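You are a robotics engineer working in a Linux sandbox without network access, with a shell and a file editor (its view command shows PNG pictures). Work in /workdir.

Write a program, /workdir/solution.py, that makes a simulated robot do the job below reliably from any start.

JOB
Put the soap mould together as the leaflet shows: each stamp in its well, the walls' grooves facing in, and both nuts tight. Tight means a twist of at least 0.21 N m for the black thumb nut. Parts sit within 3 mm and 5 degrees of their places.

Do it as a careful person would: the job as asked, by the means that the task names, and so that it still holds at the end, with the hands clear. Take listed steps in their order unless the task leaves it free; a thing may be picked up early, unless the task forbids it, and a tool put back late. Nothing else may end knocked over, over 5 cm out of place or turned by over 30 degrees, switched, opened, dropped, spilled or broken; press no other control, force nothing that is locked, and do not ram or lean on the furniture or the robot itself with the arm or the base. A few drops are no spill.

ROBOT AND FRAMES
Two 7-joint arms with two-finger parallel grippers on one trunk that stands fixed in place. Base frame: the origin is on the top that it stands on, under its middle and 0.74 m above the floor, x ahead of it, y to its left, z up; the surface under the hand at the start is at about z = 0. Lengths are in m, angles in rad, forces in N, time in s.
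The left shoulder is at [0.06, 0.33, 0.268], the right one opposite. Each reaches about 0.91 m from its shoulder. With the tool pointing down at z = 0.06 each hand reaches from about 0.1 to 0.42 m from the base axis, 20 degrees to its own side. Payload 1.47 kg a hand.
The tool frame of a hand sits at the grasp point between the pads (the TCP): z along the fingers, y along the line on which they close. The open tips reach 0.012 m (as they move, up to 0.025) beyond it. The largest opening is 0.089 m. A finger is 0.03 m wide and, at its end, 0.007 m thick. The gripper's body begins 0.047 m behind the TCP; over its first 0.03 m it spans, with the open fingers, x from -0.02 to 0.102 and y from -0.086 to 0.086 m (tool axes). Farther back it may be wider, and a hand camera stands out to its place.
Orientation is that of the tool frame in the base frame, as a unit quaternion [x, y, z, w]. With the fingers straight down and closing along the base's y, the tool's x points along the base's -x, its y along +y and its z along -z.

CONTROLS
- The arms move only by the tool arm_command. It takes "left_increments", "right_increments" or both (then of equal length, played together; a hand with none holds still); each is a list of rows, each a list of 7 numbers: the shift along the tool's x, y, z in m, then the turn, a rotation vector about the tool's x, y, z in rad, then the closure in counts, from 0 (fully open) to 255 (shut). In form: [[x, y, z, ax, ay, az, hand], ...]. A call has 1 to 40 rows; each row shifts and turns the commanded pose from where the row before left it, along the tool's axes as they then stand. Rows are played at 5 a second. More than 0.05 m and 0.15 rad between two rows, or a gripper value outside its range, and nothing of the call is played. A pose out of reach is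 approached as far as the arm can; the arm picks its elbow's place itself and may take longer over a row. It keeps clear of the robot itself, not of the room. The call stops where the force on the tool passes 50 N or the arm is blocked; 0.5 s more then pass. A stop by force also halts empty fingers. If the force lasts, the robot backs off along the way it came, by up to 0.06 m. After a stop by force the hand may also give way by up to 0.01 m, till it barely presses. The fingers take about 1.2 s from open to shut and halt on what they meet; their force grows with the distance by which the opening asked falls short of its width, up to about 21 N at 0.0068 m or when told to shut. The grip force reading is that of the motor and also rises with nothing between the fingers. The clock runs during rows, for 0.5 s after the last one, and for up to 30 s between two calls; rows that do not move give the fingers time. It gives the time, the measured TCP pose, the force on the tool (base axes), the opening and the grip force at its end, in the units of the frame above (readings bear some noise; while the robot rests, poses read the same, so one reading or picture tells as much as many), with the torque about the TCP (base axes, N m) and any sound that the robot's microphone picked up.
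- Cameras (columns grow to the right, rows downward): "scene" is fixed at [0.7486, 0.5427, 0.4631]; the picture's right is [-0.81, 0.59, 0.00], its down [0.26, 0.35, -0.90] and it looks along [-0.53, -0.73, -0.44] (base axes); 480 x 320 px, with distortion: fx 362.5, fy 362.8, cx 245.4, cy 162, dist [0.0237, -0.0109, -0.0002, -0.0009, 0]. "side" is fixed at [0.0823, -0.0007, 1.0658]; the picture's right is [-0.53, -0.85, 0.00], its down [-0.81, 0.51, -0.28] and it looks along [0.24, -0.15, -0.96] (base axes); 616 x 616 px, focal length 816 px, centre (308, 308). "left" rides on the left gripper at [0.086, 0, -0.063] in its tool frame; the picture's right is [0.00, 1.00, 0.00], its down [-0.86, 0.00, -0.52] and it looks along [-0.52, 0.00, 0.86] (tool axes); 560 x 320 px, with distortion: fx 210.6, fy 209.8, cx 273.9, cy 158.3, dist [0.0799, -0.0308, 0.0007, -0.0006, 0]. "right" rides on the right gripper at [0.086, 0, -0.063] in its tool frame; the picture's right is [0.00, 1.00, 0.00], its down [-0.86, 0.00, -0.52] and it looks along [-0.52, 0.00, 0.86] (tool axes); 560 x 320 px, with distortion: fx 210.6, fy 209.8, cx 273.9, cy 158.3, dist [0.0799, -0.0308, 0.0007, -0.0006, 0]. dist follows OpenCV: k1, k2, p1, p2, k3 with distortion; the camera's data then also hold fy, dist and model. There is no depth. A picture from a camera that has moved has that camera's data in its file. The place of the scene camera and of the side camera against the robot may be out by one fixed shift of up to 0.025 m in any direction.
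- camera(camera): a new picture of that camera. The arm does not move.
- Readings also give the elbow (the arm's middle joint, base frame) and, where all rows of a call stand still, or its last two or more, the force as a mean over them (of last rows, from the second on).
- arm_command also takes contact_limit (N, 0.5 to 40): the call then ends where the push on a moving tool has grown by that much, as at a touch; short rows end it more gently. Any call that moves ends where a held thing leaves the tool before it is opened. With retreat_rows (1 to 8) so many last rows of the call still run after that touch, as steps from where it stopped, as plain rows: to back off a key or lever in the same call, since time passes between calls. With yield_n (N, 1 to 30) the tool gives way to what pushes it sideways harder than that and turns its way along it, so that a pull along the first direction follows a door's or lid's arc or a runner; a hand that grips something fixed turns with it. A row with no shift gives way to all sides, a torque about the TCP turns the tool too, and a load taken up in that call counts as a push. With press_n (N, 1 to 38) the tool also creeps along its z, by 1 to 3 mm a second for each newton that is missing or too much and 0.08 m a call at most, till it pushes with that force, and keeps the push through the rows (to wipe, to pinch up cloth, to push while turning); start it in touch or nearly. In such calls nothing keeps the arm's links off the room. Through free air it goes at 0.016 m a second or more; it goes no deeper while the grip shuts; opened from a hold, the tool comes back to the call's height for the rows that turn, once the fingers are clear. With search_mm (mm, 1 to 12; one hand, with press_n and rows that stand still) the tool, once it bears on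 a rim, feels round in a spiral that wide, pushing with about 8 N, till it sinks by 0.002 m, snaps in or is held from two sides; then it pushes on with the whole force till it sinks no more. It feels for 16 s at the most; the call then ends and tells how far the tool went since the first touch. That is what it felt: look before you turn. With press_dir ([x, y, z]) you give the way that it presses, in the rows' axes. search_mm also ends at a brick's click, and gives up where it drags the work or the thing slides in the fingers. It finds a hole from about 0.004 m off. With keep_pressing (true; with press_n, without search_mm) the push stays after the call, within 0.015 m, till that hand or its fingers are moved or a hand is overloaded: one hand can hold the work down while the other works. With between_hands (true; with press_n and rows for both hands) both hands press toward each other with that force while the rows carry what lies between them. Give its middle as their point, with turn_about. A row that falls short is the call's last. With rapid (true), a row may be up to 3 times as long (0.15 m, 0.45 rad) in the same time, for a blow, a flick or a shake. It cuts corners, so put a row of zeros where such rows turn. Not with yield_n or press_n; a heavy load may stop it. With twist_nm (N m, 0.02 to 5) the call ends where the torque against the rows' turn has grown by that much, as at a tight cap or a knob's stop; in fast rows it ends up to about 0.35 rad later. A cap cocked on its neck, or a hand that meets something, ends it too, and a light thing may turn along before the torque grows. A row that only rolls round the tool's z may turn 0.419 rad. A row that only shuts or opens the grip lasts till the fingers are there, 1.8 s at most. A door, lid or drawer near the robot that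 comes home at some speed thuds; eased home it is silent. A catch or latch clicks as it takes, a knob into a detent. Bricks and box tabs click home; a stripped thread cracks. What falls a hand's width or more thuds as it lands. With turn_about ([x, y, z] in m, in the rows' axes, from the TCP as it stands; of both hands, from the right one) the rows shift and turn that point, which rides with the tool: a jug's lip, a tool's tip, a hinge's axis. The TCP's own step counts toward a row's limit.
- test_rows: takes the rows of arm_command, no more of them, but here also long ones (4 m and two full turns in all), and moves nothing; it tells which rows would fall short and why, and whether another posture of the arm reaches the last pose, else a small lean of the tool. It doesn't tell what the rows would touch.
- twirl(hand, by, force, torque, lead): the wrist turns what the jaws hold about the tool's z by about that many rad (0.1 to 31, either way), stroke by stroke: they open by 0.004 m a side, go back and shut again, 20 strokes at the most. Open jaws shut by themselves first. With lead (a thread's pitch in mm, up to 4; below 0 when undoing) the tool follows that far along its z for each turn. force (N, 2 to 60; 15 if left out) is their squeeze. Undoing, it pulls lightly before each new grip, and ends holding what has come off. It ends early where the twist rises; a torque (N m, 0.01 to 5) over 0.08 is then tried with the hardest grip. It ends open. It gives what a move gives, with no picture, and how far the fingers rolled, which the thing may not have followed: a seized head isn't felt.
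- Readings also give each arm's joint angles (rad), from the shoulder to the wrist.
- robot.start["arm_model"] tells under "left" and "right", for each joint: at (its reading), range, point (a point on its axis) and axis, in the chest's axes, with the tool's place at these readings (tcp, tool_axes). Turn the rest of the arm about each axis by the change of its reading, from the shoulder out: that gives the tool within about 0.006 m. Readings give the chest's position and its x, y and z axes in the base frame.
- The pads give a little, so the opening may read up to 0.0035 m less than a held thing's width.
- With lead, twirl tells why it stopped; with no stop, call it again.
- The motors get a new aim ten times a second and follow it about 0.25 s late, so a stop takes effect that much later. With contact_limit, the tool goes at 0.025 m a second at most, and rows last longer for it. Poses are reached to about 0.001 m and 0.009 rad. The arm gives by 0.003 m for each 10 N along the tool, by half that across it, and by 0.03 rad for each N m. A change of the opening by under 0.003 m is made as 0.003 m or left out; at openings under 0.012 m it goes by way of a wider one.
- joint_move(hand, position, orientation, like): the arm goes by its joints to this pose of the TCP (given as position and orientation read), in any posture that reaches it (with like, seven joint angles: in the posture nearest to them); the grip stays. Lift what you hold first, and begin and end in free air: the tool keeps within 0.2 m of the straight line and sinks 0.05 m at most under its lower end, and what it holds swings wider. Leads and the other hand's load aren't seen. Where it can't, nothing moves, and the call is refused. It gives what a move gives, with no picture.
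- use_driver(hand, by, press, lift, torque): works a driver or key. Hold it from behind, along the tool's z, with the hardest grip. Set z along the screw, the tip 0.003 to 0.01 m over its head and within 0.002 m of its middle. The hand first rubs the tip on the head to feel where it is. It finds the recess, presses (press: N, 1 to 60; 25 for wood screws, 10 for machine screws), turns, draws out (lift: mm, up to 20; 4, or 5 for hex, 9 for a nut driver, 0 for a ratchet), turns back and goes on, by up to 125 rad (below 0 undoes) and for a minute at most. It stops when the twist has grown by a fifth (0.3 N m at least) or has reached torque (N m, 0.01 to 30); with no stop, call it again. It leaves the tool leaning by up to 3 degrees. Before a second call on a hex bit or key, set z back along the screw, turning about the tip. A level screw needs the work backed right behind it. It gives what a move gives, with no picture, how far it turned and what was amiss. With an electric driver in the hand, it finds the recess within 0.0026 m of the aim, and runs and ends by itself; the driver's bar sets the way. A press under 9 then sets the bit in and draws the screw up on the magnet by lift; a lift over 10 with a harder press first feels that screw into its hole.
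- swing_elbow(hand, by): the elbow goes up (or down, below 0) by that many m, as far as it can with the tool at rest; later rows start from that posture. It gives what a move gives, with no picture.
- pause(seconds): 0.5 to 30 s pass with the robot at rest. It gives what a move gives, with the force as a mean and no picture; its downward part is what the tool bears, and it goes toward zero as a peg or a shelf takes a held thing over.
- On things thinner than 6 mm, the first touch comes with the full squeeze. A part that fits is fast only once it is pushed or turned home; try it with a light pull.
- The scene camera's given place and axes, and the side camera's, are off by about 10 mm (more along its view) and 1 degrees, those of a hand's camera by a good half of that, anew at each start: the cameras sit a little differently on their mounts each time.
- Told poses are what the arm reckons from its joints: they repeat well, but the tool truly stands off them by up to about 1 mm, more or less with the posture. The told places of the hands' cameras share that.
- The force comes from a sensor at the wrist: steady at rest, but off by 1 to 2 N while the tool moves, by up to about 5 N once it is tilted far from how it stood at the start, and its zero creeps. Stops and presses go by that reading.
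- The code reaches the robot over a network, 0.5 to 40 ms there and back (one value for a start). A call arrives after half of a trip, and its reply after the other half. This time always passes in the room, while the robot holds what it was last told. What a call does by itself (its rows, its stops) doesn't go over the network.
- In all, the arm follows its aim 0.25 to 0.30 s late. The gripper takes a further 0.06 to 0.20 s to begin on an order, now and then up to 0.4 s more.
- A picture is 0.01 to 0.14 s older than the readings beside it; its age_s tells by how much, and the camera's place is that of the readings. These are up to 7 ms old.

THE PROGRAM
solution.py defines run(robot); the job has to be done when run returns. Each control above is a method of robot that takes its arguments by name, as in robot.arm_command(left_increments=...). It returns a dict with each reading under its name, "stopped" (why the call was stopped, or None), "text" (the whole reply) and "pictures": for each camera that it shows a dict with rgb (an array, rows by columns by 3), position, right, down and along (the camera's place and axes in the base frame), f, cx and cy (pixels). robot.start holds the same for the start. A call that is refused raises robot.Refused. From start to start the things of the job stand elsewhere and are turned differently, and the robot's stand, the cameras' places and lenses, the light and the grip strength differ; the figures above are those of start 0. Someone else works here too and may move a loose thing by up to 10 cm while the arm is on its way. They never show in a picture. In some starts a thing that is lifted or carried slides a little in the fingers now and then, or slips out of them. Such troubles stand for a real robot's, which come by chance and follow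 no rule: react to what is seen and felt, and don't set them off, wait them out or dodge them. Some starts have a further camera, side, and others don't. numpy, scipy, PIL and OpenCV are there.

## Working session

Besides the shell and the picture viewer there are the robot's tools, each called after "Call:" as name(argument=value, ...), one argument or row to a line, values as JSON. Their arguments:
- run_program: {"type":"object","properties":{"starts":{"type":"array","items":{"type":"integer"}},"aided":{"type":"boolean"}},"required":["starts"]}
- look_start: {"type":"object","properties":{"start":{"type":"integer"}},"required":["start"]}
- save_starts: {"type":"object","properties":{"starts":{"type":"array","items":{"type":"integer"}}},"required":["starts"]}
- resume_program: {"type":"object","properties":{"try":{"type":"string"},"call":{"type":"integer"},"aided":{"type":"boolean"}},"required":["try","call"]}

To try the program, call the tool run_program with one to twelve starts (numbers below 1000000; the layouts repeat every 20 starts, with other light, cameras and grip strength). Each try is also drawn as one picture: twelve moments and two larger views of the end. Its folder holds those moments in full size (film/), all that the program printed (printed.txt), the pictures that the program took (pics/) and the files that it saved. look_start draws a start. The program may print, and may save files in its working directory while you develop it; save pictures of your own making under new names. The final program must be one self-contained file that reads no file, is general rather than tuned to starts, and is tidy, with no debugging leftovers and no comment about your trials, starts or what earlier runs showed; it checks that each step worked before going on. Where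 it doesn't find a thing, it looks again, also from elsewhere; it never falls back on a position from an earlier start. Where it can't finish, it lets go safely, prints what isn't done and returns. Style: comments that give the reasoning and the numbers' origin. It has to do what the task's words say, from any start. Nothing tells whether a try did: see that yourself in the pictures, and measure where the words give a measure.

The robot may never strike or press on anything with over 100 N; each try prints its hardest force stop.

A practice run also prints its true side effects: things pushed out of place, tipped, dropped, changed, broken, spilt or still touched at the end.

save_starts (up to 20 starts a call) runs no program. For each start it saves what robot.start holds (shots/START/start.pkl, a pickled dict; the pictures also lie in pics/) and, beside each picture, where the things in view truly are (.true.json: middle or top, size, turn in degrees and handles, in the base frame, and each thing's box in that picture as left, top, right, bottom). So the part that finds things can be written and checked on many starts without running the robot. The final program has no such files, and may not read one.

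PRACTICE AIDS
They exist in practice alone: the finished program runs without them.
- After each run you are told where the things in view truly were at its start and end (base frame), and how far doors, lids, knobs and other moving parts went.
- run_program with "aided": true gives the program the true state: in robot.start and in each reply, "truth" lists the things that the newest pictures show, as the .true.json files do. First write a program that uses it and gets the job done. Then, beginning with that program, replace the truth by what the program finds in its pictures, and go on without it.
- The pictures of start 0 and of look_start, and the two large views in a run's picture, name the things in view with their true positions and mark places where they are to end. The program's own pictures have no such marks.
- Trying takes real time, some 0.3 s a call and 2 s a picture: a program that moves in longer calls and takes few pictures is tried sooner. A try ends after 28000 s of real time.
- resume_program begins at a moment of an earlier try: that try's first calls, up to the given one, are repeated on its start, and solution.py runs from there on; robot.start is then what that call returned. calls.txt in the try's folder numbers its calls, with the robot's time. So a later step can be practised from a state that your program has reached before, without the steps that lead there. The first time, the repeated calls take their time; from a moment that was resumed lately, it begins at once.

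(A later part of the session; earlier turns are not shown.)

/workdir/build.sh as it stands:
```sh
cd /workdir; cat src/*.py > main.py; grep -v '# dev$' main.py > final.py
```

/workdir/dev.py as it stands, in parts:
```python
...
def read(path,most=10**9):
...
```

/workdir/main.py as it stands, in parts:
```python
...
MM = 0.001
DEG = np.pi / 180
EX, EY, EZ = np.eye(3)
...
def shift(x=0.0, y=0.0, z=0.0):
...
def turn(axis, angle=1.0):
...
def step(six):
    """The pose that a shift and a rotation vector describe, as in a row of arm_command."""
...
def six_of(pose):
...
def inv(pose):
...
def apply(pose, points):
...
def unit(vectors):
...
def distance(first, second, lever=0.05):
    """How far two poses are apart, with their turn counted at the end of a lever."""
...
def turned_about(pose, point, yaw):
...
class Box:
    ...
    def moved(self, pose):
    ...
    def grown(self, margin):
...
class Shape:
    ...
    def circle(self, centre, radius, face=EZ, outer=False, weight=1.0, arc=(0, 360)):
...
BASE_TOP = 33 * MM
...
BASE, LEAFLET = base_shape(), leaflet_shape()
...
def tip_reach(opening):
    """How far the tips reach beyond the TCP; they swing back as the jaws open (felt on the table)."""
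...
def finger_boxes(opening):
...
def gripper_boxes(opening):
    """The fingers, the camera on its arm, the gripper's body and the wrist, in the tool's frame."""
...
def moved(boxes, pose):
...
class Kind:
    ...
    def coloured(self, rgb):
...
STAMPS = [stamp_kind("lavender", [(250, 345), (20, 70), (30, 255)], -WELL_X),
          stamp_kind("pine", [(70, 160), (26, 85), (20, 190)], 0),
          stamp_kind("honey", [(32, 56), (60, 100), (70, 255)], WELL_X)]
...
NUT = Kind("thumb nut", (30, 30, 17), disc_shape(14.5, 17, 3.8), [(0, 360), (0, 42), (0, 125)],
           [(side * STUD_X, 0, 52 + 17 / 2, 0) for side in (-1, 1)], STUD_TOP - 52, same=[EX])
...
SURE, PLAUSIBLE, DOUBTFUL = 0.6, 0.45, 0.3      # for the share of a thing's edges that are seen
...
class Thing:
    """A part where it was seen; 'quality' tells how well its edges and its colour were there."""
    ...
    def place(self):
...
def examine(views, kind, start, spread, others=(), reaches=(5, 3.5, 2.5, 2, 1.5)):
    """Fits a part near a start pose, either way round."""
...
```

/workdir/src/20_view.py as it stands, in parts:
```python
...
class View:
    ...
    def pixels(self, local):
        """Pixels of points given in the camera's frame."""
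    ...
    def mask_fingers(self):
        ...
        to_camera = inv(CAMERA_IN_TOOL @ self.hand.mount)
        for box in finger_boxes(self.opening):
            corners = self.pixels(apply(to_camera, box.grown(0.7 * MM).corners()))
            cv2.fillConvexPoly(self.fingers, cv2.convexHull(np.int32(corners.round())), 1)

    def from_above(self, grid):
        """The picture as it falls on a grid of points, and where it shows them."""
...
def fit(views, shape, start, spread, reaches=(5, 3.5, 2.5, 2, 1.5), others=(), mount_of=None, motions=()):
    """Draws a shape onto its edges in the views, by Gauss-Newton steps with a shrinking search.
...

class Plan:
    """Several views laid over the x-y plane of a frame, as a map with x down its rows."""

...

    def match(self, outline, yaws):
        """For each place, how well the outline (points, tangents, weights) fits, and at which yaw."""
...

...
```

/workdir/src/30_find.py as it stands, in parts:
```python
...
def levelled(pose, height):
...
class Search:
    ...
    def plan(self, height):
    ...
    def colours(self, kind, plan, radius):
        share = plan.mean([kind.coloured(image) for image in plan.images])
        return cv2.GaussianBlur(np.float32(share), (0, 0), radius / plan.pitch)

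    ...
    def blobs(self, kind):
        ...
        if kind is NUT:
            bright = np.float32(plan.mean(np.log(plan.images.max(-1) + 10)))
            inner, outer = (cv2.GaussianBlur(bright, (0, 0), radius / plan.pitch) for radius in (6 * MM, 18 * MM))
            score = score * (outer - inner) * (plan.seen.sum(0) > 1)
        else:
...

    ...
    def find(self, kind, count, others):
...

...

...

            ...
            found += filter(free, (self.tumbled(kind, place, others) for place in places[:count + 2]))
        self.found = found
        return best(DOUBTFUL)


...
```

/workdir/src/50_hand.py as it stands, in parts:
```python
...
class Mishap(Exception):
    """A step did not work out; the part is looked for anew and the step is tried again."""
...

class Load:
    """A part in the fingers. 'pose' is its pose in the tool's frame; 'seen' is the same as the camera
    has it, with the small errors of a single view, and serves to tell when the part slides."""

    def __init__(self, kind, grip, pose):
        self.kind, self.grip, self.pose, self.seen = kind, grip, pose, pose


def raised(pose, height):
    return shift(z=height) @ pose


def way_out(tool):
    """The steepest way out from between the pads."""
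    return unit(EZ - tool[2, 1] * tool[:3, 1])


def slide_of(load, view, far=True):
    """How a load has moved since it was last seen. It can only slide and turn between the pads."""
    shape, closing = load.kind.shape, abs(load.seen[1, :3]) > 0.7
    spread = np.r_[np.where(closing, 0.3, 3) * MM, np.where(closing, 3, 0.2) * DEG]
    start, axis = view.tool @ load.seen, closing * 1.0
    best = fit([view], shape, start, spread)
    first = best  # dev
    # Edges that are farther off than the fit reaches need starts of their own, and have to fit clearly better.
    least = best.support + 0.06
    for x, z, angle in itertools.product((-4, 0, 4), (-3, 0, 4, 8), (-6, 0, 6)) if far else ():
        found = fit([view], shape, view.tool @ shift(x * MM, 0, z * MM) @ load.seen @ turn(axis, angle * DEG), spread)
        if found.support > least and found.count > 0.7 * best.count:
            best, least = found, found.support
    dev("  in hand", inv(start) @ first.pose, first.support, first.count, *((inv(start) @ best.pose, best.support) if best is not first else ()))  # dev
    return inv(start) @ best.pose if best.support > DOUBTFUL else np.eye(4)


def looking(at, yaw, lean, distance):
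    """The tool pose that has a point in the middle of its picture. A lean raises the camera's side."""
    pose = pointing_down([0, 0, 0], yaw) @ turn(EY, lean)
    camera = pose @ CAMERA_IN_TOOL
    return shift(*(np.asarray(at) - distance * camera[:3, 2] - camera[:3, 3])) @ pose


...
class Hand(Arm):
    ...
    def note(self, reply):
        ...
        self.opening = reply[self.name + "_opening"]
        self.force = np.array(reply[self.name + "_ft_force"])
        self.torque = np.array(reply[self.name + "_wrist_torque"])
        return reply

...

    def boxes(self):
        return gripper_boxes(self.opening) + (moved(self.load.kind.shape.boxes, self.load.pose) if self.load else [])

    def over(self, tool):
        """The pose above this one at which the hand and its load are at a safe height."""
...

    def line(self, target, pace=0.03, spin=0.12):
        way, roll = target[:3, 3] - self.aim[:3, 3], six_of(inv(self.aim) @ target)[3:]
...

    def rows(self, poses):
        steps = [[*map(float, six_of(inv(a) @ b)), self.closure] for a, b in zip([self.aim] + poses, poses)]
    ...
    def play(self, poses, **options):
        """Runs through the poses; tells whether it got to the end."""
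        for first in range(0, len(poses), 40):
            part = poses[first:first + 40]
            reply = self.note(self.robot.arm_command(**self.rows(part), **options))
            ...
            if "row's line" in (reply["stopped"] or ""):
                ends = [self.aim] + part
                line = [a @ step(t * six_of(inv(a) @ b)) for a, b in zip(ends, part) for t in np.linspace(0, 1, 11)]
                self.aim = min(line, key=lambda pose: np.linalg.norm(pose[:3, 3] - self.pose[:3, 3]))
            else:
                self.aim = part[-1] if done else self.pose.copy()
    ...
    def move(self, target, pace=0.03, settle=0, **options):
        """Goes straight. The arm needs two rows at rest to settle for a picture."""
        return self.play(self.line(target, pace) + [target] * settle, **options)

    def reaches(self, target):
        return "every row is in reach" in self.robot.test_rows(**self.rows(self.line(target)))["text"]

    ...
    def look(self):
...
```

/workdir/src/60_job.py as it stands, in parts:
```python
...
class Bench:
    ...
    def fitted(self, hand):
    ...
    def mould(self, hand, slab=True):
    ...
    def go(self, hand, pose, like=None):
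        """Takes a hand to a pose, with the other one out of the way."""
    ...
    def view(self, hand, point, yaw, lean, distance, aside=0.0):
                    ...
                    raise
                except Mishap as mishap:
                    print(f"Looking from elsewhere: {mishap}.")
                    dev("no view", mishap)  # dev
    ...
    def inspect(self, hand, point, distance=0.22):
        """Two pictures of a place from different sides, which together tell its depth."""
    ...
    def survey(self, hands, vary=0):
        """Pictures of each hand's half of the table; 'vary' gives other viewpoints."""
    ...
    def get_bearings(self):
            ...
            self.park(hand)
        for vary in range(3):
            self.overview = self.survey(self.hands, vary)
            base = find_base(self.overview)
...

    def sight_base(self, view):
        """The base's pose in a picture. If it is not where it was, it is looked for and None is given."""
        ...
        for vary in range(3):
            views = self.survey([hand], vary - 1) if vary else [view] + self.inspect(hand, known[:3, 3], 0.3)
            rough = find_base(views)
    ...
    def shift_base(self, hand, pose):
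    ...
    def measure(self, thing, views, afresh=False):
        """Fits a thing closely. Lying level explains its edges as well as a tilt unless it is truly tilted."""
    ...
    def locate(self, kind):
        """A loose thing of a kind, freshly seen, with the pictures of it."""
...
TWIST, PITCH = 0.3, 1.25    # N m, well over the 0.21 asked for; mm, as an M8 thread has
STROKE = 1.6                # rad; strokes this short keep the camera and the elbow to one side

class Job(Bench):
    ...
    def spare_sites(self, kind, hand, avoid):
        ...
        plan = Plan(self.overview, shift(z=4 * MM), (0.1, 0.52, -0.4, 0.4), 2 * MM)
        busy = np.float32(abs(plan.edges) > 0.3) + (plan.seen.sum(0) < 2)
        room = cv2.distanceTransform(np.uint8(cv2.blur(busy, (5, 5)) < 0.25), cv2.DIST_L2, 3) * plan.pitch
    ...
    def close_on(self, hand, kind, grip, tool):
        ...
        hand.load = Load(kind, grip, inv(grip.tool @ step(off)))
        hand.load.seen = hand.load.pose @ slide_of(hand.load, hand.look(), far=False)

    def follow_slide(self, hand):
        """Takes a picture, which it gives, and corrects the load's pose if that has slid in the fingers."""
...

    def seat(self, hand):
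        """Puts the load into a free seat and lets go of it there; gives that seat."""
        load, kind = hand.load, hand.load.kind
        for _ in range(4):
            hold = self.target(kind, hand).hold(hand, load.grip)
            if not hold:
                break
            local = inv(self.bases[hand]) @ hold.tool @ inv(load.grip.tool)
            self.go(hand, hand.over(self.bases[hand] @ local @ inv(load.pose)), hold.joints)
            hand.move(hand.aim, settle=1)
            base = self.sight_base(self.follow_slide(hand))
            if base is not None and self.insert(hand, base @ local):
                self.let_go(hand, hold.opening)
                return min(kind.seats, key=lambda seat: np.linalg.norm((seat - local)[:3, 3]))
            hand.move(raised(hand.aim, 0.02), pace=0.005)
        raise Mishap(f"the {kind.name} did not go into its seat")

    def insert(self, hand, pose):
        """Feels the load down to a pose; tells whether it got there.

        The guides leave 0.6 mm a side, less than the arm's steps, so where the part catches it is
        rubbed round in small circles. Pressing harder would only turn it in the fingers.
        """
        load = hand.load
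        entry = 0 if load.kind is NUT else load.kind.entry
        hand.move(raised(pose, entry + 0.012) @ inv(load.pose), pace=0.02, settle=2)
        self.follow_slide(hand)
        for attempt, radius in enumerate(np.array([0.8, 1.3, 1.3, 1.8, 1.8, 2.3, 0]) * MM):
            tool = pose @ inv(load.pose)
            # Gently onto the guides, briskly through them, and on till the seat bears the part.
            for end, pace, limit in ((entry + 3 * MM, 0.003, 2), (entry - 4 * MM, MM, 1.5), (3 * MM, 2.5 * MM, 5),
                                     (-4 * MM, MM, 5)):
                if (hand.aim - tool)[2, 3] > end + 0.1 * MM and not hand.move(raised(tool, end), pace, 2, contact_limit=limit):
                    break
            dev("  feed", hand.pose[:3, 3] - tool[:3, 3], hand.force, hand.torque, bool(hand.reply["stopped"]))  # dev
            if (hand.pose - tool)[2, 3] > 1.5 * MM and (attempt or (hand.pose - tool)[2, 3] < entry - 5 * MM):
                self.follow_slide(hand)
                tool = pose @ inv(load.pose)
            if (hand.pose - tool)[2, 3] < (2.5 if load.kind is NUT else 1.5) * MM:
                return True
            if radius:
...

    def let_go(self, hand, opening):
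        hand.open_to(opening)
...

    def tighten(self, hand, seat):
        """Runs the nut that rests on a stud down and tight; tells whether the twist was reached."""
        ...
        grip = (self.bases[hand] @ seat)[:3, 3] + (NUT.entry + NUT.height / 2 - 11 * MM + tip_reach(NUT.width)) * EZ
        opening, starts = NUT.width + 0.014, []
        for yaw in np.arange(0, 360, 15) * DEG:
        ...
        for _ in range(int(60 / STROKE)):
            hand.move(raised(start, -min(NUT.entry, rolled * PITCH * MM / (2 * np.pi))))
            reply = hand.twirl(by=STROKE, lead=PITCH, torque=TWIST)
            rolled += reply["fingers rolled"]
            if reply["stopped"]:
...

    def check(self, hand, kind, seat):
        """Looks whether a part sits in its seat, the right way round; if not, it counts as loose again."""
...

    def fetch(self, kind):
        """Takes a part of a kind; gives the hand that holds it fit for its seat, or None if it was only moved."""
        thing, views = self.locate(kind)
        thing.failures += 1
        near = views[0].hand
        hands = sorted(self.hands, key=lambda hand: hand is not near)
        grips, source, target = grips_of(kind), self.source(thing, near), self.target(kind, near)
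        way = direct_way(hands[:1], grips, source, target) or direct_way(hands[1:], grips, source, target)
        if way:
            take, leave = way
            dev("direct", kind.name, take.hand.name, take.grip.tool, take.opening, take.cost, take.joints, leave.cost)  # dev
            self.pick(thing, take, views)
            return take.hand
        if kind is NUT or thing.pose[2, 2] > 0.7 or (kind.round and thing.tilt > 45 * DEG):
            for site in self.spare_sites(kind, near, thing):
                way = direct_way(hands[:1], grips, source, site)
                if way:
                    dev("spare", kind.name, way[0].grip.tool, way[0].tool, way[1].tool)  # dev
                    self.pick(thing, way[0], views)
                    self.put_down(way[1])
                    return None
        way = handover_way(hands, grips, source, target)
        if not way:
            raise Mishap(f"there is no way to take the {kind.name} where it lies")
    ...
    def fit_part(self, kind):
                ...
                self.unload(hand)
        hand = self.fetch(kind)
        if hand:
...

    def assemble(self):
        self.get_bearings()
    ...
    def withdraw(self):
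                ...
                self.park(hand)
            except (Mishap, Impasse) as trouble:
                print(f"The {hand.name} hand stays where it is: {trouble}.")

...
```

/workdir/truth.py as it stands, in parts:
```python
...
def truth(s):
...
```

```bash
cd /workdir && grep -v -E "refresh|found" runs/019_start27/dev.txt | cut -c1-150 | sed -n 1,70p; python lg.py 019_start27 100 120 | cut -c1-200
```

```text
45 rough base <322.5 -106.6 36.1|r-0.3 p-0.2 y11.8> 0.83
60 calibration 0.80
60 base right <321.5 -114.0 33.0|r0.0 p-0.0 y-168.4> 0.80 mount <0.4 6.8 4.5|r0.1 p-0.3 y-0.1>
76 calibration 0.77
76 base left <323.6 -113.9 33.0|r0.0 p-0.0 y-168.1> 0.77 mount <6.5 -3.9 -4.1|r-0.4 p-0.1 y0.2>
76 leaflet <580.4 -111.8 134.8|r0.6 p-60.2 y-0.8>
83   measure lavender stamp <304.7 -391.8 15.2|r0.8 p1.9 y-0.0> 0.84 -> <304.9 -391.9 15.3|r0.0 p0.0 y1.3> 0.82
83 direct lavender stamp right <0.0 0.0 23.5|r180.0 p-0.0 y0.0> 0.0540 0.52 [-0.25 -0.31 0.00 3.01 0.00 0.44 -0.25] 1.00
88   last look [0.1 -0.6 0.3]m 0.89 93.83
88   measure lavender stamp <304.8 -392.2 15.5|r-0.0 p1.9 y-0.0> 0.82 -> <304.9 -392.1 15.3|r-0.0 p0.0 y-0.0> 0.79
90   last look [0.3 -0.1 0.5]m 0.76 104.00
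90   measure lavender stamp <304.8 -392.2 15.4|r0.2 p1.9 y0.0> 0.81 -> <304.8 -392.2 15.4|r0.2 p1.9 y0.0> 0.81
93   shut 0.0356 [0.20 0.40 0.50] [-0.06 0.04 0.02]
94   in hand <-2.2 0.1 -2.7|r0.0 p1.2 y0.0> 0.68 82.00
99   in hand <1.1 -0.1 2.1|r0.0 p-0.6 y0.0> 0.86 79.00
99   base <-0.2 -0.5 0.1|r0.0 p-0.0 y-0.0> 0.75 378.00
101   in hand <1.5 -0.0 2.5|r-0.0 p-0.6 y0.0> 0.75 79.00
101   SLID <1.5 -0.0 2.5|r-0.0 p-0.6 y0.0>
103   feed [0.4 0.4 4.0]m [0.60 0.70 0.10] [-0.05 -0.02 0.01] True
105   feed [0.6 0.2 2.3]m [0.30 0.60 0.60] [-0.09 0.05 0.01] True
106   in hand <-1.0 -0.1 -0.8|r0.0 p-0.5 y-0.0> 0.63 80.00
108   feed [0.5 0.2 2.3]m [0.00 0.60 1.60] [-0.08 0.02 0.02] True
109   in hand <-1.2 -0.2 -1.0|r0.0 p-0.0 y-0.0> 0.57 81.00
111   feed [0.4 0.3 2.3]m [-0.10 -0.20 1.00] [-20.0 10.0 10.0]m True
112   in hand <-0.8 -0.2 -0.6|r0.0 p-0.6 y-0.0> 0.63 79.00
114   feed [1.6 0.8 2.3]m [1.10 -0.70 4.90] [-0.05 0.05 0.01] False
115   in hand <-0.5 -0.1 -0.4|r0.0 p-0.1 y-0.0> 0.53 80.00 <-3.9 -0.0 -2.4|r-0.0 p-4.1 y-0.0> 0.61
115   SLID <-3.9 -0.0 -2.4|r-0.0 p-4.1 y-0.0>
119   check lavender stamp <-0.8 -0.6 1.5|r-0.1 p-0.0 y0.0> 0.86 69.12
127   measure lavender stamp <357.4 -260.6 7.3|r0.1 p0.8 y-0.0> 0.82 -> <357.4 -260.6 7.3|r0.0 p0.0 y90.5> 0.82
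127 direct lavender stamp right <0.0 0.0 23.5|r180.0 p-0.0 y0.0> 0.0540 0.26 [0.23 -0.09 0.00 2.84 0.00 0.39 0.75] 1.04
133   last look [-0.2 -0.0 -2.1]m 0.68 92.66
133   measure lavender stamp <357.3 -260.6 6.9|r0.7 p1.0 y0.0> 0.82 -> <357.6 -260.7 7.2|r0.0 p0.0 y0.0> 0.80
135   last look [-0.3 -0.2 -1.3]m 0.63 102.97
135   measure lavender stamp <357.3 -260.7 6.9|r0.3 p1.2 y-0.0> 0.76 -> <357.6 -260.8 7.2|r0.0 p0.0 y-0.0> 0.77
138   shut 0.0352 [-0.30 -0.70 4.30] [-0.14 0.10 -0.01]
139   in hand <-1.1 -0.2 -1.9|r-0.0 p0.1 y-0.0> 0.57 80.00
144   in hand <1.6 0.1 -1.0|r-0.0 p-5.4 y0.0> 0.74 79.00 <1.0 0.1 -2.1|r0.0 p0.3 y0.0> 0.81
144   base <-0.1 -0.4 0.1|r-0.0 p-0.0 y0.0> 0.82 332.96
146   in hand <1.8 0.0 -1.2|r-0.0 p-6.8 y0.0> 0.68 79.96 <8.1 0.1 -0.1|r0.0 p9.0 y0.0> 0.74
146   SLID <8.1 0.1 -0.1|r0.0 p9.0 y0.0>
147   feed [3.2 0.5 11.7]m [0.30 0.20 1.00] [-0.07 0.01 0.01] True
149   feed [1.2 0.8 12.2]m [0.60 0.50 0.90] [-0.08 0.01 0.00] True
150   in hand <2.4 0.0 6.3|r0.0 p0.1 y-0.0> 0.56 68.00 <-6.7 0.1 -3.3|r-0.0 p-6.6 y0.0> 0.75
150   SLID <-6.7 0.1 -3.3|r-0.0 p-6.6 y0.0>
153   feed [1.2 0.3 4.5]m [0.30 0.30 0.20] [-0.07 0.08 0.01] True
154   in hand <-1.7 0.1 -2.9|r0.0 p-0.2 y-0.0> 0.57 84.00 <0.8 -0.2 1.8|r0.0 p-9.5 y-0.0> 0.73
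154   SLID <0.8 -0.2 1.8|r0.0 p-9.5 y-0.0>
100  r 7 [ 0.3 -0.3 80. ] 255  -> [376.7 -74.7  75.9] F [-0.1 -0.1  0.3] M [ 0.2 -0.   0.2] T [ 2. -2.  1.] o 0.0356  
101 camera right
102  r 6 [-1.3 -0.  11.4] 255 {'contact_limit': 2} -> [376.  -75.4  64.2] F [-0.2  0.4  0.5] M [-0.1  0.1  0.3] T [-6. -4.  1.] o 0.0356  
103  r 9 [0.1 0.  7. ] 255 {'contact_limit': 1.5} -> [376.3 -75.1  60.4] F [0.6 0.7 0.1] T [-5. -2.  1.] o 0.0356 R6 (right): touch 
104  r 19 [0.  0.  1.8] 255  -> [376.4 -75.3  58.7] F [0.2 0.6 0.3] M [0.4 0.7 0.4] T [-8. -2.  1.] o 0.0356  
105  r 4 [0.  0.  1.2] 255 {'contact_limit': 1.5} -> [376.5 -75.3  58.7] F [0.3 0.6 0.6] T [-9.  5.  1.] o 0.0356 R3 (right): touch 
106 camera right
107  r 19 [0.  0.  1.8] 255  -> [376.7 -75.2  58.7] F [ 0.3 -0.7  5.4] M [-0.  -0.1  5.4] T [-5.  2.  0.] o 0.0356  
108  r 7 [0.  0.  4.4] 255 {'contact_limit': 5} -> [376.4 -75.3  58.7] F [0.  0.6 1.6] T [-8.  2.  2.] o 0.0356 R4 (right): touch 
109 camera right
110  r 19 [0.  0.  1.8] 255  -> [376.7 -75.1  58.7] F [ 0.4 -0.5  5.1] M [-0.1 -0.5  5.6] T [3. 5. 0.] o 0.0356  
111  r 5 [0.  0.  2.6] 255 {'contact_limit': 5} -> [376.3 -75.2  58.7] F [-0.1 -0.2  1. ] T [-2.  1.  1.] o 0.0356 R4 (right): touch 
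112 camera right
113  r 19 [0.  0.  1.8] 255  -> [377.5 -74.8  58.7] F [ 1.2 -0.5  4.7] M [ 1.1 -0.7  4.9] T [-9.  6.  2.] o 0.0356  
114  r 3 [0.  0.  0.8] 255 {'contact_limit': 5} -> [377.5 -74.7  58.7] F [ 1.1 -0.7  4.9] M [ 1.2 -0.6  4.9] T [-5.  5.  1.] o 0.0356  
115 camera right
116  r 1 [ 0. -0.  0.] 129  -> [377.  -74.9  58.7] F [0.4 0.3 0.3] M [0.2 0.4 0.4] T [-7.  6.  1.] o 0.044  
117  r 3 [ -0.2   0.  -30. ] 129  -> [376.3 -75.6  86.1] F [0.3 0.4 0.3] T [-8.  5.  1.] o 0.044  
118  r 4 [ -0.3  -0.  -40. ] 129  -> [376.4 -75.5 126. ] F [0.2 0.1 0.2] M [-0.  -0.   0.4] T [-3.  2.  1.] o 0.044  
119 camera right
120  r 1 [ -0.2  -0.  -26. ] 129  -> [376.4 -75.7 152.3] F [0.6 0.6 0. ] T [-10.   8.   1.] o 0.044  
```

```bash
cd /workdir && cp -r src src_019 && python - <<'E'
import re
def sub(path, old, new, count=1):
    s=open(path).read()
    assert s.count(old)>=1, (path, old[:60])
    assert count!=1 or s.count(old)==1, (path, old[:60], s.count(old))
    open(path,'w').write(s.replace(old,new))
def between(path, a, b, new):
    s=open(path).read(); i=s.index(a); j=s.index(b,i)
    open(path,'w').write(s[:i]+new+s[j:])

# ---- Plan without stored images
between('src/20_view.py','class Plan:','    def match(self','''def edge_field(image):
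    """Edge directions as doubled angles, so that clutter and edges off the plane cancel in a mean."""
    image = np.sqrt(image + 10)
    gx, gy = cv2.Sobel(image, -1, 0, 1) / 8, cv2.Sobel(image, -1, 1, 0) / 8
    xx, yy, xy = (np.einsum("ijk,ijk->ij", a, b) for a, b in ((gx, gx), (gy, gy), (gx, gy)))
    return (xx - yy + 2j * xy) / (xx + yy + 0.2 ** 2)


class Plan:
    """Several views laid over the x-y plane of a frame, as a map with x down its rows."""

    def __init__(self, views, frame, area, pitch):
        self.frame, self.pitch = frame @ shift(area[0], area[2]), pitch
        x, y = np.meshgrid(np.arange(0, area[1] - area[0], pitch), np.arange(0, area[3] - area[2], pitch),
                           indexing="ij")
        grid = apply(self.frame, np.stack([x, y, 0 * x], -1))
        self.views, self.grid = views, np.float32(grid)
        self.edges = self.mean(edge_field)

    def mean(self, measure):
        """The mean of a measure over the views that show a place; what only one shows counts for less."""
        total, self.count = 0, np.float32(0)
        for view in self.views:
            image, seen = view.from_above(self.grid)
            total, self.count = total + measure(image) * seen, self.count + seen
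        return total / (self.count + np.float32(0.3))

''')
sub('src/30_find.py','share = plan.mean([kind.coloured(image) for image in plan.images])\n        return cv2.GaussianBlur(np.float32(share), (0, 0), radius / plan.pitch)',
    'return cv2.GaussianBlur(plan.mean(kind.coloured), (0, 0), radius / plan.pitch)')
sub('src/30_find.py','bright = np.float32(plan.mean(np.log(plan.images.max(-1) + 10)))','bright = plan.mean(lambda image: np.log(image.max(-1) + 10))')
sub('src/30_find.py','(plan.seen.sum(0) > 1)','(plan.count > 1)')
sub('src/30_find.py','        self.found = found\n','        self.found = found  # dev\n')
sub('src/60_job.py','(plan.seen.sum(0) < 2)','(plan.count < 2)')

# ---- load
between('src/50_hand.py','class Load:','def raised(','''class Load:
    """A part in the fingers, with its pose in the tool's frame."""

    def __init__(self, kind, grip, pose):
        self.kind, self.grip, self.pose = kind, grip, pose

    def follow(self, view):
        """Corrects the pose if a picture shows that the part has slid; tells whether it has.

        One view tells little about depth. But between the pads a part can only sink and swing, and
        it is taken to have done the least that explains the picture. A disc's swing does no harm.
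        """
        to_part, start = inv(self.pose), view.tool @ self.pose
        down, axis = to_part[:3, :3] @ unit(view.tool[2, :3] * [-1, 0, -1]), to_part[:3, 1]
        pads = apply(to_part, [0, 0, tip_reach(self.grip.width) - 8 * MM])
        # Besides, a plate may be gripped a little off its place, and a disc's rounded edges make it look farther off.
        slack = -2.5 * unit(apply(inv(start), view.pose[:3, 3])) if self.kind.round else 0.8 * np.cross(down, axis)
        motions = np.array([np.r_[slack * MM, 0, 0, 0], np.r_[down * MM, 0, 0, 0], np.r_[np.cross(pads, axis), axis] * DEG])

        def slid(slack, sink, swing):
            return shift(*pads) @ turn(axis, swing * DEG) @ shift(*-pads) @ step(np.dot([slack, sink], motions[:2]))

        def best(guesses, spreads):
            fits = [fit([view], self.kind.shape, start @ slid(*guess), [0.2 * MM] * 3 + [0.1 * DEG] * 3, (4, 3, 2, 1.5),
                        motions=motions * np.array(spreads)[:, None]) for guess in itertools.product(*guesses)]
            found = max(fits, key=lambda found: found.support * min(found.count, 0.8 * fits[0].count))
            return found.support, *np.linalg.lstsq(motions.T, six_of(inv(start) @ found.pose), rcond=None)[0][1:]

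        still = best([(0, 1, -1), [0], [0]], [1, 0, 0])
        sunk = best([(0, 1, -1), (2, 4, 6, 8), [0]], [1, 1.5, 0])
        swung = still if self.kind.round else best([[0], (1, -2, 4, 7), (3, -3, 6, -6, 9, -9, 12, -12)], [1, 1.5, 2])
        dev("  in hand", np.array(still), np.array(sunk), np.array(swung))  # dev
        if swung[0] > max(still[0], sunk[0]) + 0.12 and abs(swung[2]) > 2.5:
            self.pose = self.pose @ slid(0, *swung[1:])
        elif sunk[0] > still[0] + 0.1 and sunk[1] > 2:
            self.pose = self.pose @ slid(0, sunk[1], 0)
        else:
            return False
        dev("  SLID", to_part @ self.pose)  # dev
        return True


''')
between('src/50_hand.py','def slide_of(','def looking(','''def line(begin, end, pace=0.03, spin=0.12):
    """The poses of the rows that lead straight from one pose to another."""
    way, roll = end[:3, 3] - begin[:3, 3], six_of(inv(begin) @ end)[3:]
    count = int(np.ceil(max(np.linalg.norm(way) / pace, np.linalg.norm(roll) / spin, 1) - 1e-6))
    return [shift(*(t * way)) @ begin @ turn(roll, t) for t in np.arange(1, count + 1) / count]


''')
between('src/50_hand.py','    def line(self','    def rows(self','')
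sub('src/50_hand.py','''        """Runs through the poses; tells whether it got to the end."""
''','''        """Runs through the poses; tells whether it got to the end."""
        poses = [pose for begin, end in zip([self.aim] + poses, poses) for pose in line(begin, end)]
''')
sub('src/50_hand.py','''                ends = [self.aim] + part
                line = [a @ step(t * six_of(inv(a) @ b)) for a, b in zip(ends, part) for t in np.linspace(0, 1, 11)]
                self.aim = min(line, key=lambda pose: np.linalg.norm(pose[:3, 3] - self.pose[:3, 3]))
''','''                passed = [self.aim] + [pose for begin, end in zip([self.aim] + part, part)
                                       for pose in line(begin, end, 0.2 * MM)]
                self.aim = min(passed, key=lambda pose: np.linalg.norm(pose[:3, 3] - self.pose[:3, 3]))
''')
sub('src/50_hand.py','self.play(self.line(target, pace) + [target] * settle','self.play(line(self.aim, target, pace) + [target] * settle')
sub('src/50_hand.py','self.rows(self.line(target))','self.rows(line(self.aim, target))')
sub('src/50_hand.py','''self.force = np.array(reply[self.name + "_ft_force"])''','''self.force = np.array(reply.get(self.name + "_mean force", reply[self.name + "_ft_force"]))''')
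sub('src/50_hand.py','''        self.torque = np.array(reply[self.name + "_wrist_torque"])
''','''        self.torque = np.array(reply[self.name + "_wrist_torque"])  # dev
''')

# ---- job
sub('src/60_job.py','''        hand.load.seen = hand.load.pose @ slide_of(hand.load, hand.look(), far=False)
''','')
between('src/60_job.py','    def follow_slide(','    def let_go(','''    def seat(self, hand):
        """Puts the load into a free seat and lets go of it there; gives that seat."""
        load, kind = hand.load, hand.load.kind
        for attempt in range(4):
            hold = self.target(kind, hand).hold(hand, load.grip)
            if not hold:
                break
            local = inv(self.bases[hand]) @ hold.tool @ inv(load.grip.tool)
            views = self.inspect(hand, self.bases[hand][:3, 3], 0.26) if attempt else []
            self.go(hand, hand.over(self.bases[hand] @ local @ inv(load.pose)), hold.joints)
            hand.move(hand.aim, settle=1)
            views.append(hand.look())
            load.follow(views[-1])
            base = self.sight_base(views)
            if base is not None and self.insert(hand, base @ local):
                self.let_go(hand, hold.opening)
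                return min(kind.seats, key=lambda seat: np.linalg.norm((seat - local)[:3, 3]))
            hand.move(raised(hand.aim, 0.02), pace=0.005)
        raise Mishap(f"the {kind.name} did not go into its seat")

    def insert(self, hand, pose):
        """Feels the load down to a pose; tells whether it may be let go there.

        The guides leave 0.6 mm a side, less than the arm's steps, so where the part catches it is
        rubbed round in small circles. From about 3 N at its end, a plate swings in the fingers.
        """
        load, kind = hand.load, hand.load.kind
        entry = 0 if kind is NUT else kind.entry
        hand.move(raised(pose, entry + 0.01) @ inv(load.pose), pace=0.02, settle=2)
        free = hand.force
        if load.follow(hand.look()):
            hand.move(raised(pose, entry + 0.01) @ inv(load.pose), settle=2)
        tool, level, blocked, rounds = pose @ inv(load.pose), np.inf, False, 0
        for _ in range(12):
            if not blocked:
                hand.move(raised(tool, -6 * MM), MM, contact_limit=1.5 if level == np.inf else 2)
                dev("  feed", hand.pose[:3, 3] - tool[:3, 3], hand.force - free, hand.torque, bool(hand.reply["stopped"]))  # dev
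                height = (hand.pose - tool)[2, 3]
                # Only a stamp can catch in the last 8 mm; other parts that stop there have sunk in the fingers.
                if height < (2.5 if kind in STAMPS else 8) * MM:
                    return True
                rounds, level = rounds * (height > level - 3 * MM), height
            if rounds == len(CIRCLES) or (rounds % 2 or level < entry - 5 * MM) and not kind.round and load.follow(hand.look()):
                break
            # Eight rows make a circle. The later rounds also turn the part to and fro by about the arm's step.
            middle, radius = raised(tool, level - 1.8 * MM), CIRCLES[rounds]
            hand.play([shift(radius * np.cos(k * np.pi / 4), radius * np.sin(k * np.pi / 4), max(0, 0.8 - k / 10) * MM)
                       @ turned_about(middle, pose[:3, 3], bool(rounds) * 0.4 * DEG * np.sin(k * np.pi / 8))
                       for k in range(1, 17)] + [middle] * 3)
            rounds += 1
            dev("  rubbed", radius, hand.pose[:3, 3] - tool[:3, 3], hand.force - free, hand.torque)  # dev
            # A side force that is more than friction comes from the guides and points to their middle.
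            aside = (hand.force - free) * [1, 1, 0]
            if np.linalg.norm(aside) > 2:
                pose, tool, middle = (shift(*unit(aside) * min(np.linalg.norm(aside) / 4, 1.5) * MM) @ some
                                      for some in (pose, tool, middle))
                hand.move(middle, settle=2)
                dev("  aside", hand.pose[:3, 3] - tool[:3, 3], hand.force - free, hand.torque)  # dev
            blocked = (hand.force - free)[2] > 1.5
        # Whether a stamp is on the rim or has sunk in the fingers and is home shows once it is let go.
        return kind in STAMPS and level < entry + 4 * MM

''')
sub('src/60_job.py','''STROKE = 1.6 ''','''CIRCLES = np.array([0.9, 1.4, 1.9, 2.4, 1.4]) * MM
STROKE = 1.6 ''')
between('src/60_job.py','    def sight_base(','        for vary in range(3):\n            views = self.survey([hand], vary - 1)','''    def sight_base(self, views):
        """The base's pose in pictures. If it is not where it was, it is looked for and None is given."""
        hand, known = views[0].hand, self.bases[views[0].hand]
        # The base's bevel gives a second edge close by, so short searches from several starts are safer than a long one.
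        fits = [fit(views, BASE, known @ shift(x * MM, y * MM), [2 * MM, 2 * MM, 0.1 * MM, 0.02 * DEG, 0.02 * DEG, 0.5 * DEG],
                    (2.5, 2, 1.5), self.fitted(hand)) for x in (0, -2.5, 2.5) for y in (0, -2.5, 2.5)]
        found = max(fits, key=lambda found: found.support + 0.04 * (found is fits[0]))
        dev("  base", inv(known) @ found.pose, found.support, found.count, fits[0].support)  # dev
        if found.support > 0.5:
            if distance(known, found.pose, 0.15) > 1.5 * MM:
                self.shift_base(hand, found.pose)
            return levelled(found.pose, BASE_TOP)
''')
sub('src/60_job.py','views = self.survey([hand], vary - 1) if vary else [view] + self.inspect(hand, known[:3, 3], 0.3)',
    'views = self.survey([hand], vary - 1) if vary else views + self.inspect(hand, known[:3, 3], 0.3)')
sub('src/20_view.py','''        for box in finger_boxes(self.opening):
            corners = self.pixels(apply(to_camera, box.grown(0.7 * MM).corners()))
''','''        for box in finger_boxes(self.opening):
            corners = self.pixels(apply(to_camera, box.grown(0.7 * MM).corners()))
''')
E
grep -n "screens\|load" src/20_view.py | head
```

```text
(no output)
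```

```bash
cd /workdir && cat > ed.py <<'E'
def sub(path, old, new):
    path='/workdir/src/'+path; s=open(path).read()
    assert s.count(old)==1, (path, old[:60], s.count(old))
    open(path,'w').write(s.replace(old,new))
def between(path, a, b, new):
    path='/workdir/src/'+path; s=open(path).read(); assert s.count(a)==1,(a,s.count(a)); i=s.index(a); j=s.index(b,i) if b else len(s)
    open(path,'w').write(s[:i]+new+s[j:])
E
python - <<'E'
from ed import *
sub('60_job.py','''        hand, known = views[0].hand, self.bases[views[0].hand]
''','''        hand, known = views[0].hand, self.bases[views[0].hand]
        screens = self.fitted(hand) + [box for view in views for box in moved(hand.held(), view.tool)]
''')
sub('60_job.py','(2.5, 2, 1.5), self.fitted(hand)) for x','(2.5, 2, 1.5), screens) for x')
sub('50_hand.py','''    def boxes(self):
        return gripper_boxes(self.opening) + (moved(self.load.kind.shape.boxes, self.load.pose) if self.load else [])
''','''    def held(self):
        return moved(self.load.kind.shape.boxes, self.load.pose) if self.load else []

    def boxes(self):
        return gripper_boxes(self.opening) + self.held()
''')
between('60_job.py','    def tighten(self','        opening, starts =','''    def tighten(self, hand, seat, left):
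        """Runs a nut down the thread that is 'left' above its seat; tells whether the twist was reached."""
        # The tips go 11 mm down the nut's side, and so stay 6 mm above the bar.
        grip = (self.bases[hand] @ seat)[:3, 3] + (left + NUT.height / 2 - 11 * MM + tip_reach(NUT.width)) * EZ
''')
sub('60_job.py','-min(NUT.entry, rolled','-min(left, rolled')
sub('60_job.py','''rolled += reply["fingers rolled"]''','''rolled += reply.get("fingers rolled", 0)''')
between('60_job.py','    def check(self','    def fetch(self','''    def sits(self, thing, hand, seat, above=0.0):
        """Whether a thing was seen in a seat, or up to so far above it, within the 3 mm and 5 degrees allowed."""
        offs = [inv(self.bases[hand] @ seat) @ thing.pose @ alike for alike in thing.kind.alike]
        return thing.quality > DOUBTFUL and any(
            np.linalg.norm(off[:3, 3] - np.clip(off[2, 3], 0, above) * EZ) < 2.8 * MM
            and min(off[2, 2], 1 if thing.kind.round else off[0, 0]) > np.cos(4.5 * DEG) for off in offs)

    def check(self, hand, kind, seat):
        """Looks from three sides at a part that was let go in a seat; gives it as it is seen."""
        pose = self.bases[hand] @ seat
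        hand.move(raised(hand.aim, 0.04), settle=2)
        views = [hand.look()] + self.inspect(hand, pose[:3, 3], 0.19)
        seen = examine(views, kind, pose, [3 * MM] * 3 + [4 * DEG] * 3, self.mould(hand, slab=False), (4, 3, 2, 1.5))
        dev("  check", kind.name, inv(pose) @ seen.pose, seen.quality, seen.count)  # dev
        return seen

''')
between('60_job.py','    def fetch(self','        near = views[0].hand','''    def fetch(self, thing, views):
        """Takes a thing; gives the hand that holds it fit for its seat, or None if it was only moved."""
        kind = thing.kind
''')
between('60_job.py','        hand = self.fetch(kind)','    def assemble(','''        thing, views = self.locate(kind)
        thing.failures += 1
        hand, left = views[0].hand, NUT.entry * (kind is NUT)
        # An earlier attempt may have left it in place after all, or part of the way down its thread.
        seat = next((seat for seat in self.free_seats(kind) if self.sits(thing, hand, seat, left)), None)
        if seat is None:
            hand = self.fetch(thing, views)
            if not hand:
                return
            seat = self.seat(hand)
        else:
            self.loose.remove(thing)
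            left = np.clip(thing.place[2] - BASE_TOP - seat[2, 3], 0, left)
        tight = kind is not NUT or self.tighten(hand, seat, left)
        seen = self.check(hand, kind, seat)
        if not (tight and self.sits(seen, hand, seat)):
            self.loose.append(seen)
            raise Mishap(f"the {kind.name} does not sit right" if tight else "the nut is not tight")
        self.seated.append(Thing(kind, seat))

''')
sub('60_job.py','''                except Mishap as mishap:
                    print(f"Trying again: {mishap}.")''','''                except (Mishap, self.robot.Refused) as mishap:
                    print(f"Trying again: {mishap}.")''')
sub('60_job.py','except (Mishap, Impasse) as trouble:\n                print(f"The {hand.name}','except (Mishap, Impasse, self.robot.Refused) as trouble:\n                print(f"The {hand.name}')
sub('60_job.py','    except (Mishap, Impasse) as trouble:\n        missing','    except (Mishap, Impasse, robot.Refused) as trouble:\n        missing')
E
sh build.sh; grep -n "def fetch" -A34 src/60_job.py | head -50
```

```text
490:    def fetch(self, thing, views):
491-        """Takes a thing; gives the hand that holds it fit for its seat, or None if it was only moved."""
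492-        kind = thing.kind
493-        near = views[0].hand
494-        hands = sorted(self.hands, key=lambda hand: hand is not near)
495-        grips, source, target = grips_of(kind), self.source(thing, near), self.target(kind, near)
496-        way = direct_way(hands[:1], grips, source, target) or direct_way(hands[1:], grips, source, target)
497-        if way:
498-            take, leave = way
499-            dev("direct", kind.name, take.hand.name, take.grip.tool, take.opening, take.cost, take.joints, leave.cost)  # dev
500-            self.pick(thing, take, views)
501-            return take.hand
502-        if kind is NUT or thing.pose[2, 2] > 0.7 or (kind.round and thing.tilt > 45 * DEG):
503-            for site in self.spare_sites(kind, near, thing):
504-                way = direct_way(hands[:1], grips, source, site)
505-                if way:
506-                    dev("spare", kind.name, way[0].grip.tool, way[0].tool, way[1].tool)  # dev
507-                    self.pick(thing, way[0], views)
508-                    self.put_down(way[1])
509-                    return None
510-        way = handover_way(hands, grips, source, target)
511-        if not way:
512-            raise Mishap(f"there is no way to take the {kind.name} where it lies")
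513-        take, leave, tool, pose = way
514-        dev("handover", kind.name, take.hand.name, take.grip.tool, tool, pose)  # dev
515-        self.pick(thing, take, views)
516-        self.hand_over(take, leave, tool, pose)
517-        return leave.hand
518-
519-    def fit_part(self, kind):
520-        """One attempt at bringing a part of a kind into the mould."""
521-        for hand in self.hands:
522-            if hand.load:
523-                self.unload(hand)
524-        thing, views = self.locate(kind)
```

```bash
cd /workdir && cat truth.py; cat t5.py; python - <<'E'
from truth import truth
for s in (7,14,18):
    T=truth(s)
    for k,v in T.items(): print(s,k,{a:b for a,b in v.items() if a not in('box','name')})
E
```

```text
import json,glob
def truth(s):
    out=[]
    for f in sorted(glob.glob(f'/workdir/shots/{s}/pics/*.true.json')):
        for t in json.load(open(f))['things']:
            if not any(o['name']==t['name'] and o['centre']==t['centre'] for o in out): out.append(t)
    return sorted(out,key=lambda t:(t['name'],t['centre']))
if __name__=='__main__':
    for s in range(20):
        T=truth(s)
        print('==',s,len(T))
        line=''
        for t in T:
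            n=''.join(w[:2] for w in t['name'].split())
            c=t['centre']
            line+=f"{n}({c[0]*1000:.0f},{c[1]*1000:.0f},{c[2]*1000:.0f}|{t['yaw']:.0f}{'|T'+str(t['tilt']) if t['tilt'] else ''}) "
        print(line)
# offline planner test on true layouts
from off import *
import pickle,sys
from truth import truth
class R:
    def __init__(s,st): s.start=st
def world(s):
    J=Job(R(pickle.load(open(f'shots/{s}/start.pkl','rb')))); T=truth(s)
    b=[t for t in T if 'base' in t['name']][0]
    B=shift(*b['centre'][:2],BASE_TOP)@turn(EZ,b['yaw']*DEG); B=B@turn(EZ,np.pi*(B[1,0]>0))
    J.bases={h:B for h in J.hands}
    bar=[t for t in T if 'bar' in t['name']][0]['centre']
    ld=[t for t in T if 'long div' in t['name']][0]['centre']
    x0=0.51 if ld[0]>0.31 else 0.46
    J.leaflet=moved(LEAFLET.boxes,shift(x0+0.074,round((ld[1]-0.3)/0.05)*0.05-0.005,0.134)@LEAFLET_SLOPE)
    for t in T:
        k=NUT if 'nut' in t['name'] else next((k for k in KINDS if k.name==t['name']),None)
        if k:
            p=shift(*t['centre'])@turn(EZ,t['yaw']*DEG)
            if t['tilt']:
                if k.round: p=shift(*t['centre'])@turn(EZ,np.pi/2*(t['centre'][0]>0.49))@turn(EX,t['tilt']*DEG)
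                else: p=p@turn(EX if t['tilt']>10 else EY,t['tilt']*DEG)
            elif k.round: p=shift(*t['centre'])
            J.loose.append(Thing(k,p))
    return J
if __name__=='__main__':
  for s in map(int,sys.argv[1:]):
    J=world(s); line=f'{s}:'; t0=time.time()
    for kind in KINDS:
        for thing in sorted([t for t in J.loose if t.kind is kind],key=lambda t:t.place[0]):
            near=J.nearer_hand(thing.place); hands=sorted(J.hands,key=lambda h:h is not near); seats=J.free_seats(kind)
            src,tg,g=J.source(thing,near),J.target(kind,near,seats),grips_of(kind)
            way=direct_way(hands[:1],g,src,tg) or direct_way(hands[1:],g,src,tg)
            nm=''.join(w[:2] for w in kind.name.split())
            if way:
                take,leave=way; c=take.cost+leave.cost+take.grip.cost
                if c>4.5: line+=f" {nm}({thing.place[0]*1000:.0f},{thing.place[1]*1000:.0f}){take.hand.name[0]} c{c:.0f} t{tilt_of(take.tool)/DEG:.0f}/{tilt_of(leave.tool)/DEG:.0f} x{(take.grip.tool@shift(z=0.025))[0,3]*1000:.0f} o{(take.opening-take.grip.width)*500:.0f} sw{take.joints[2]:.1f};"
            else:
                w=handover_way(hands,g,src,tg) if kind is not NUT else None
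                line+=f" {nm}({thing.place[0]*1000:.0f},{thing.place[1]*1000:.0f}) "+(f"HANDOVER {w[0].hand.name} {ps(w[0].grip.tool)[0]:.0f} {ps(w[2])[0]:.0f};" if w else 'NONE;')
                leave=w[1] if w else None
            J.loose.remove(thing)
            if leave:
                pl=leave.tool@inv(leave.grip.tool); seat=min(seats,key=lambda q:np.linalg.norm((J.bases[near]@q-pl)[:3,3]))
            else: seat=seats[0]
            J.seated.append(Thing(kind,seat))
    print(line,round(time.time()-t0),'s')Traceback (most recent call last):
  File "<stdin>", line 4, in <module>
AttributeError: 'list' object has no attribute 'items'
```

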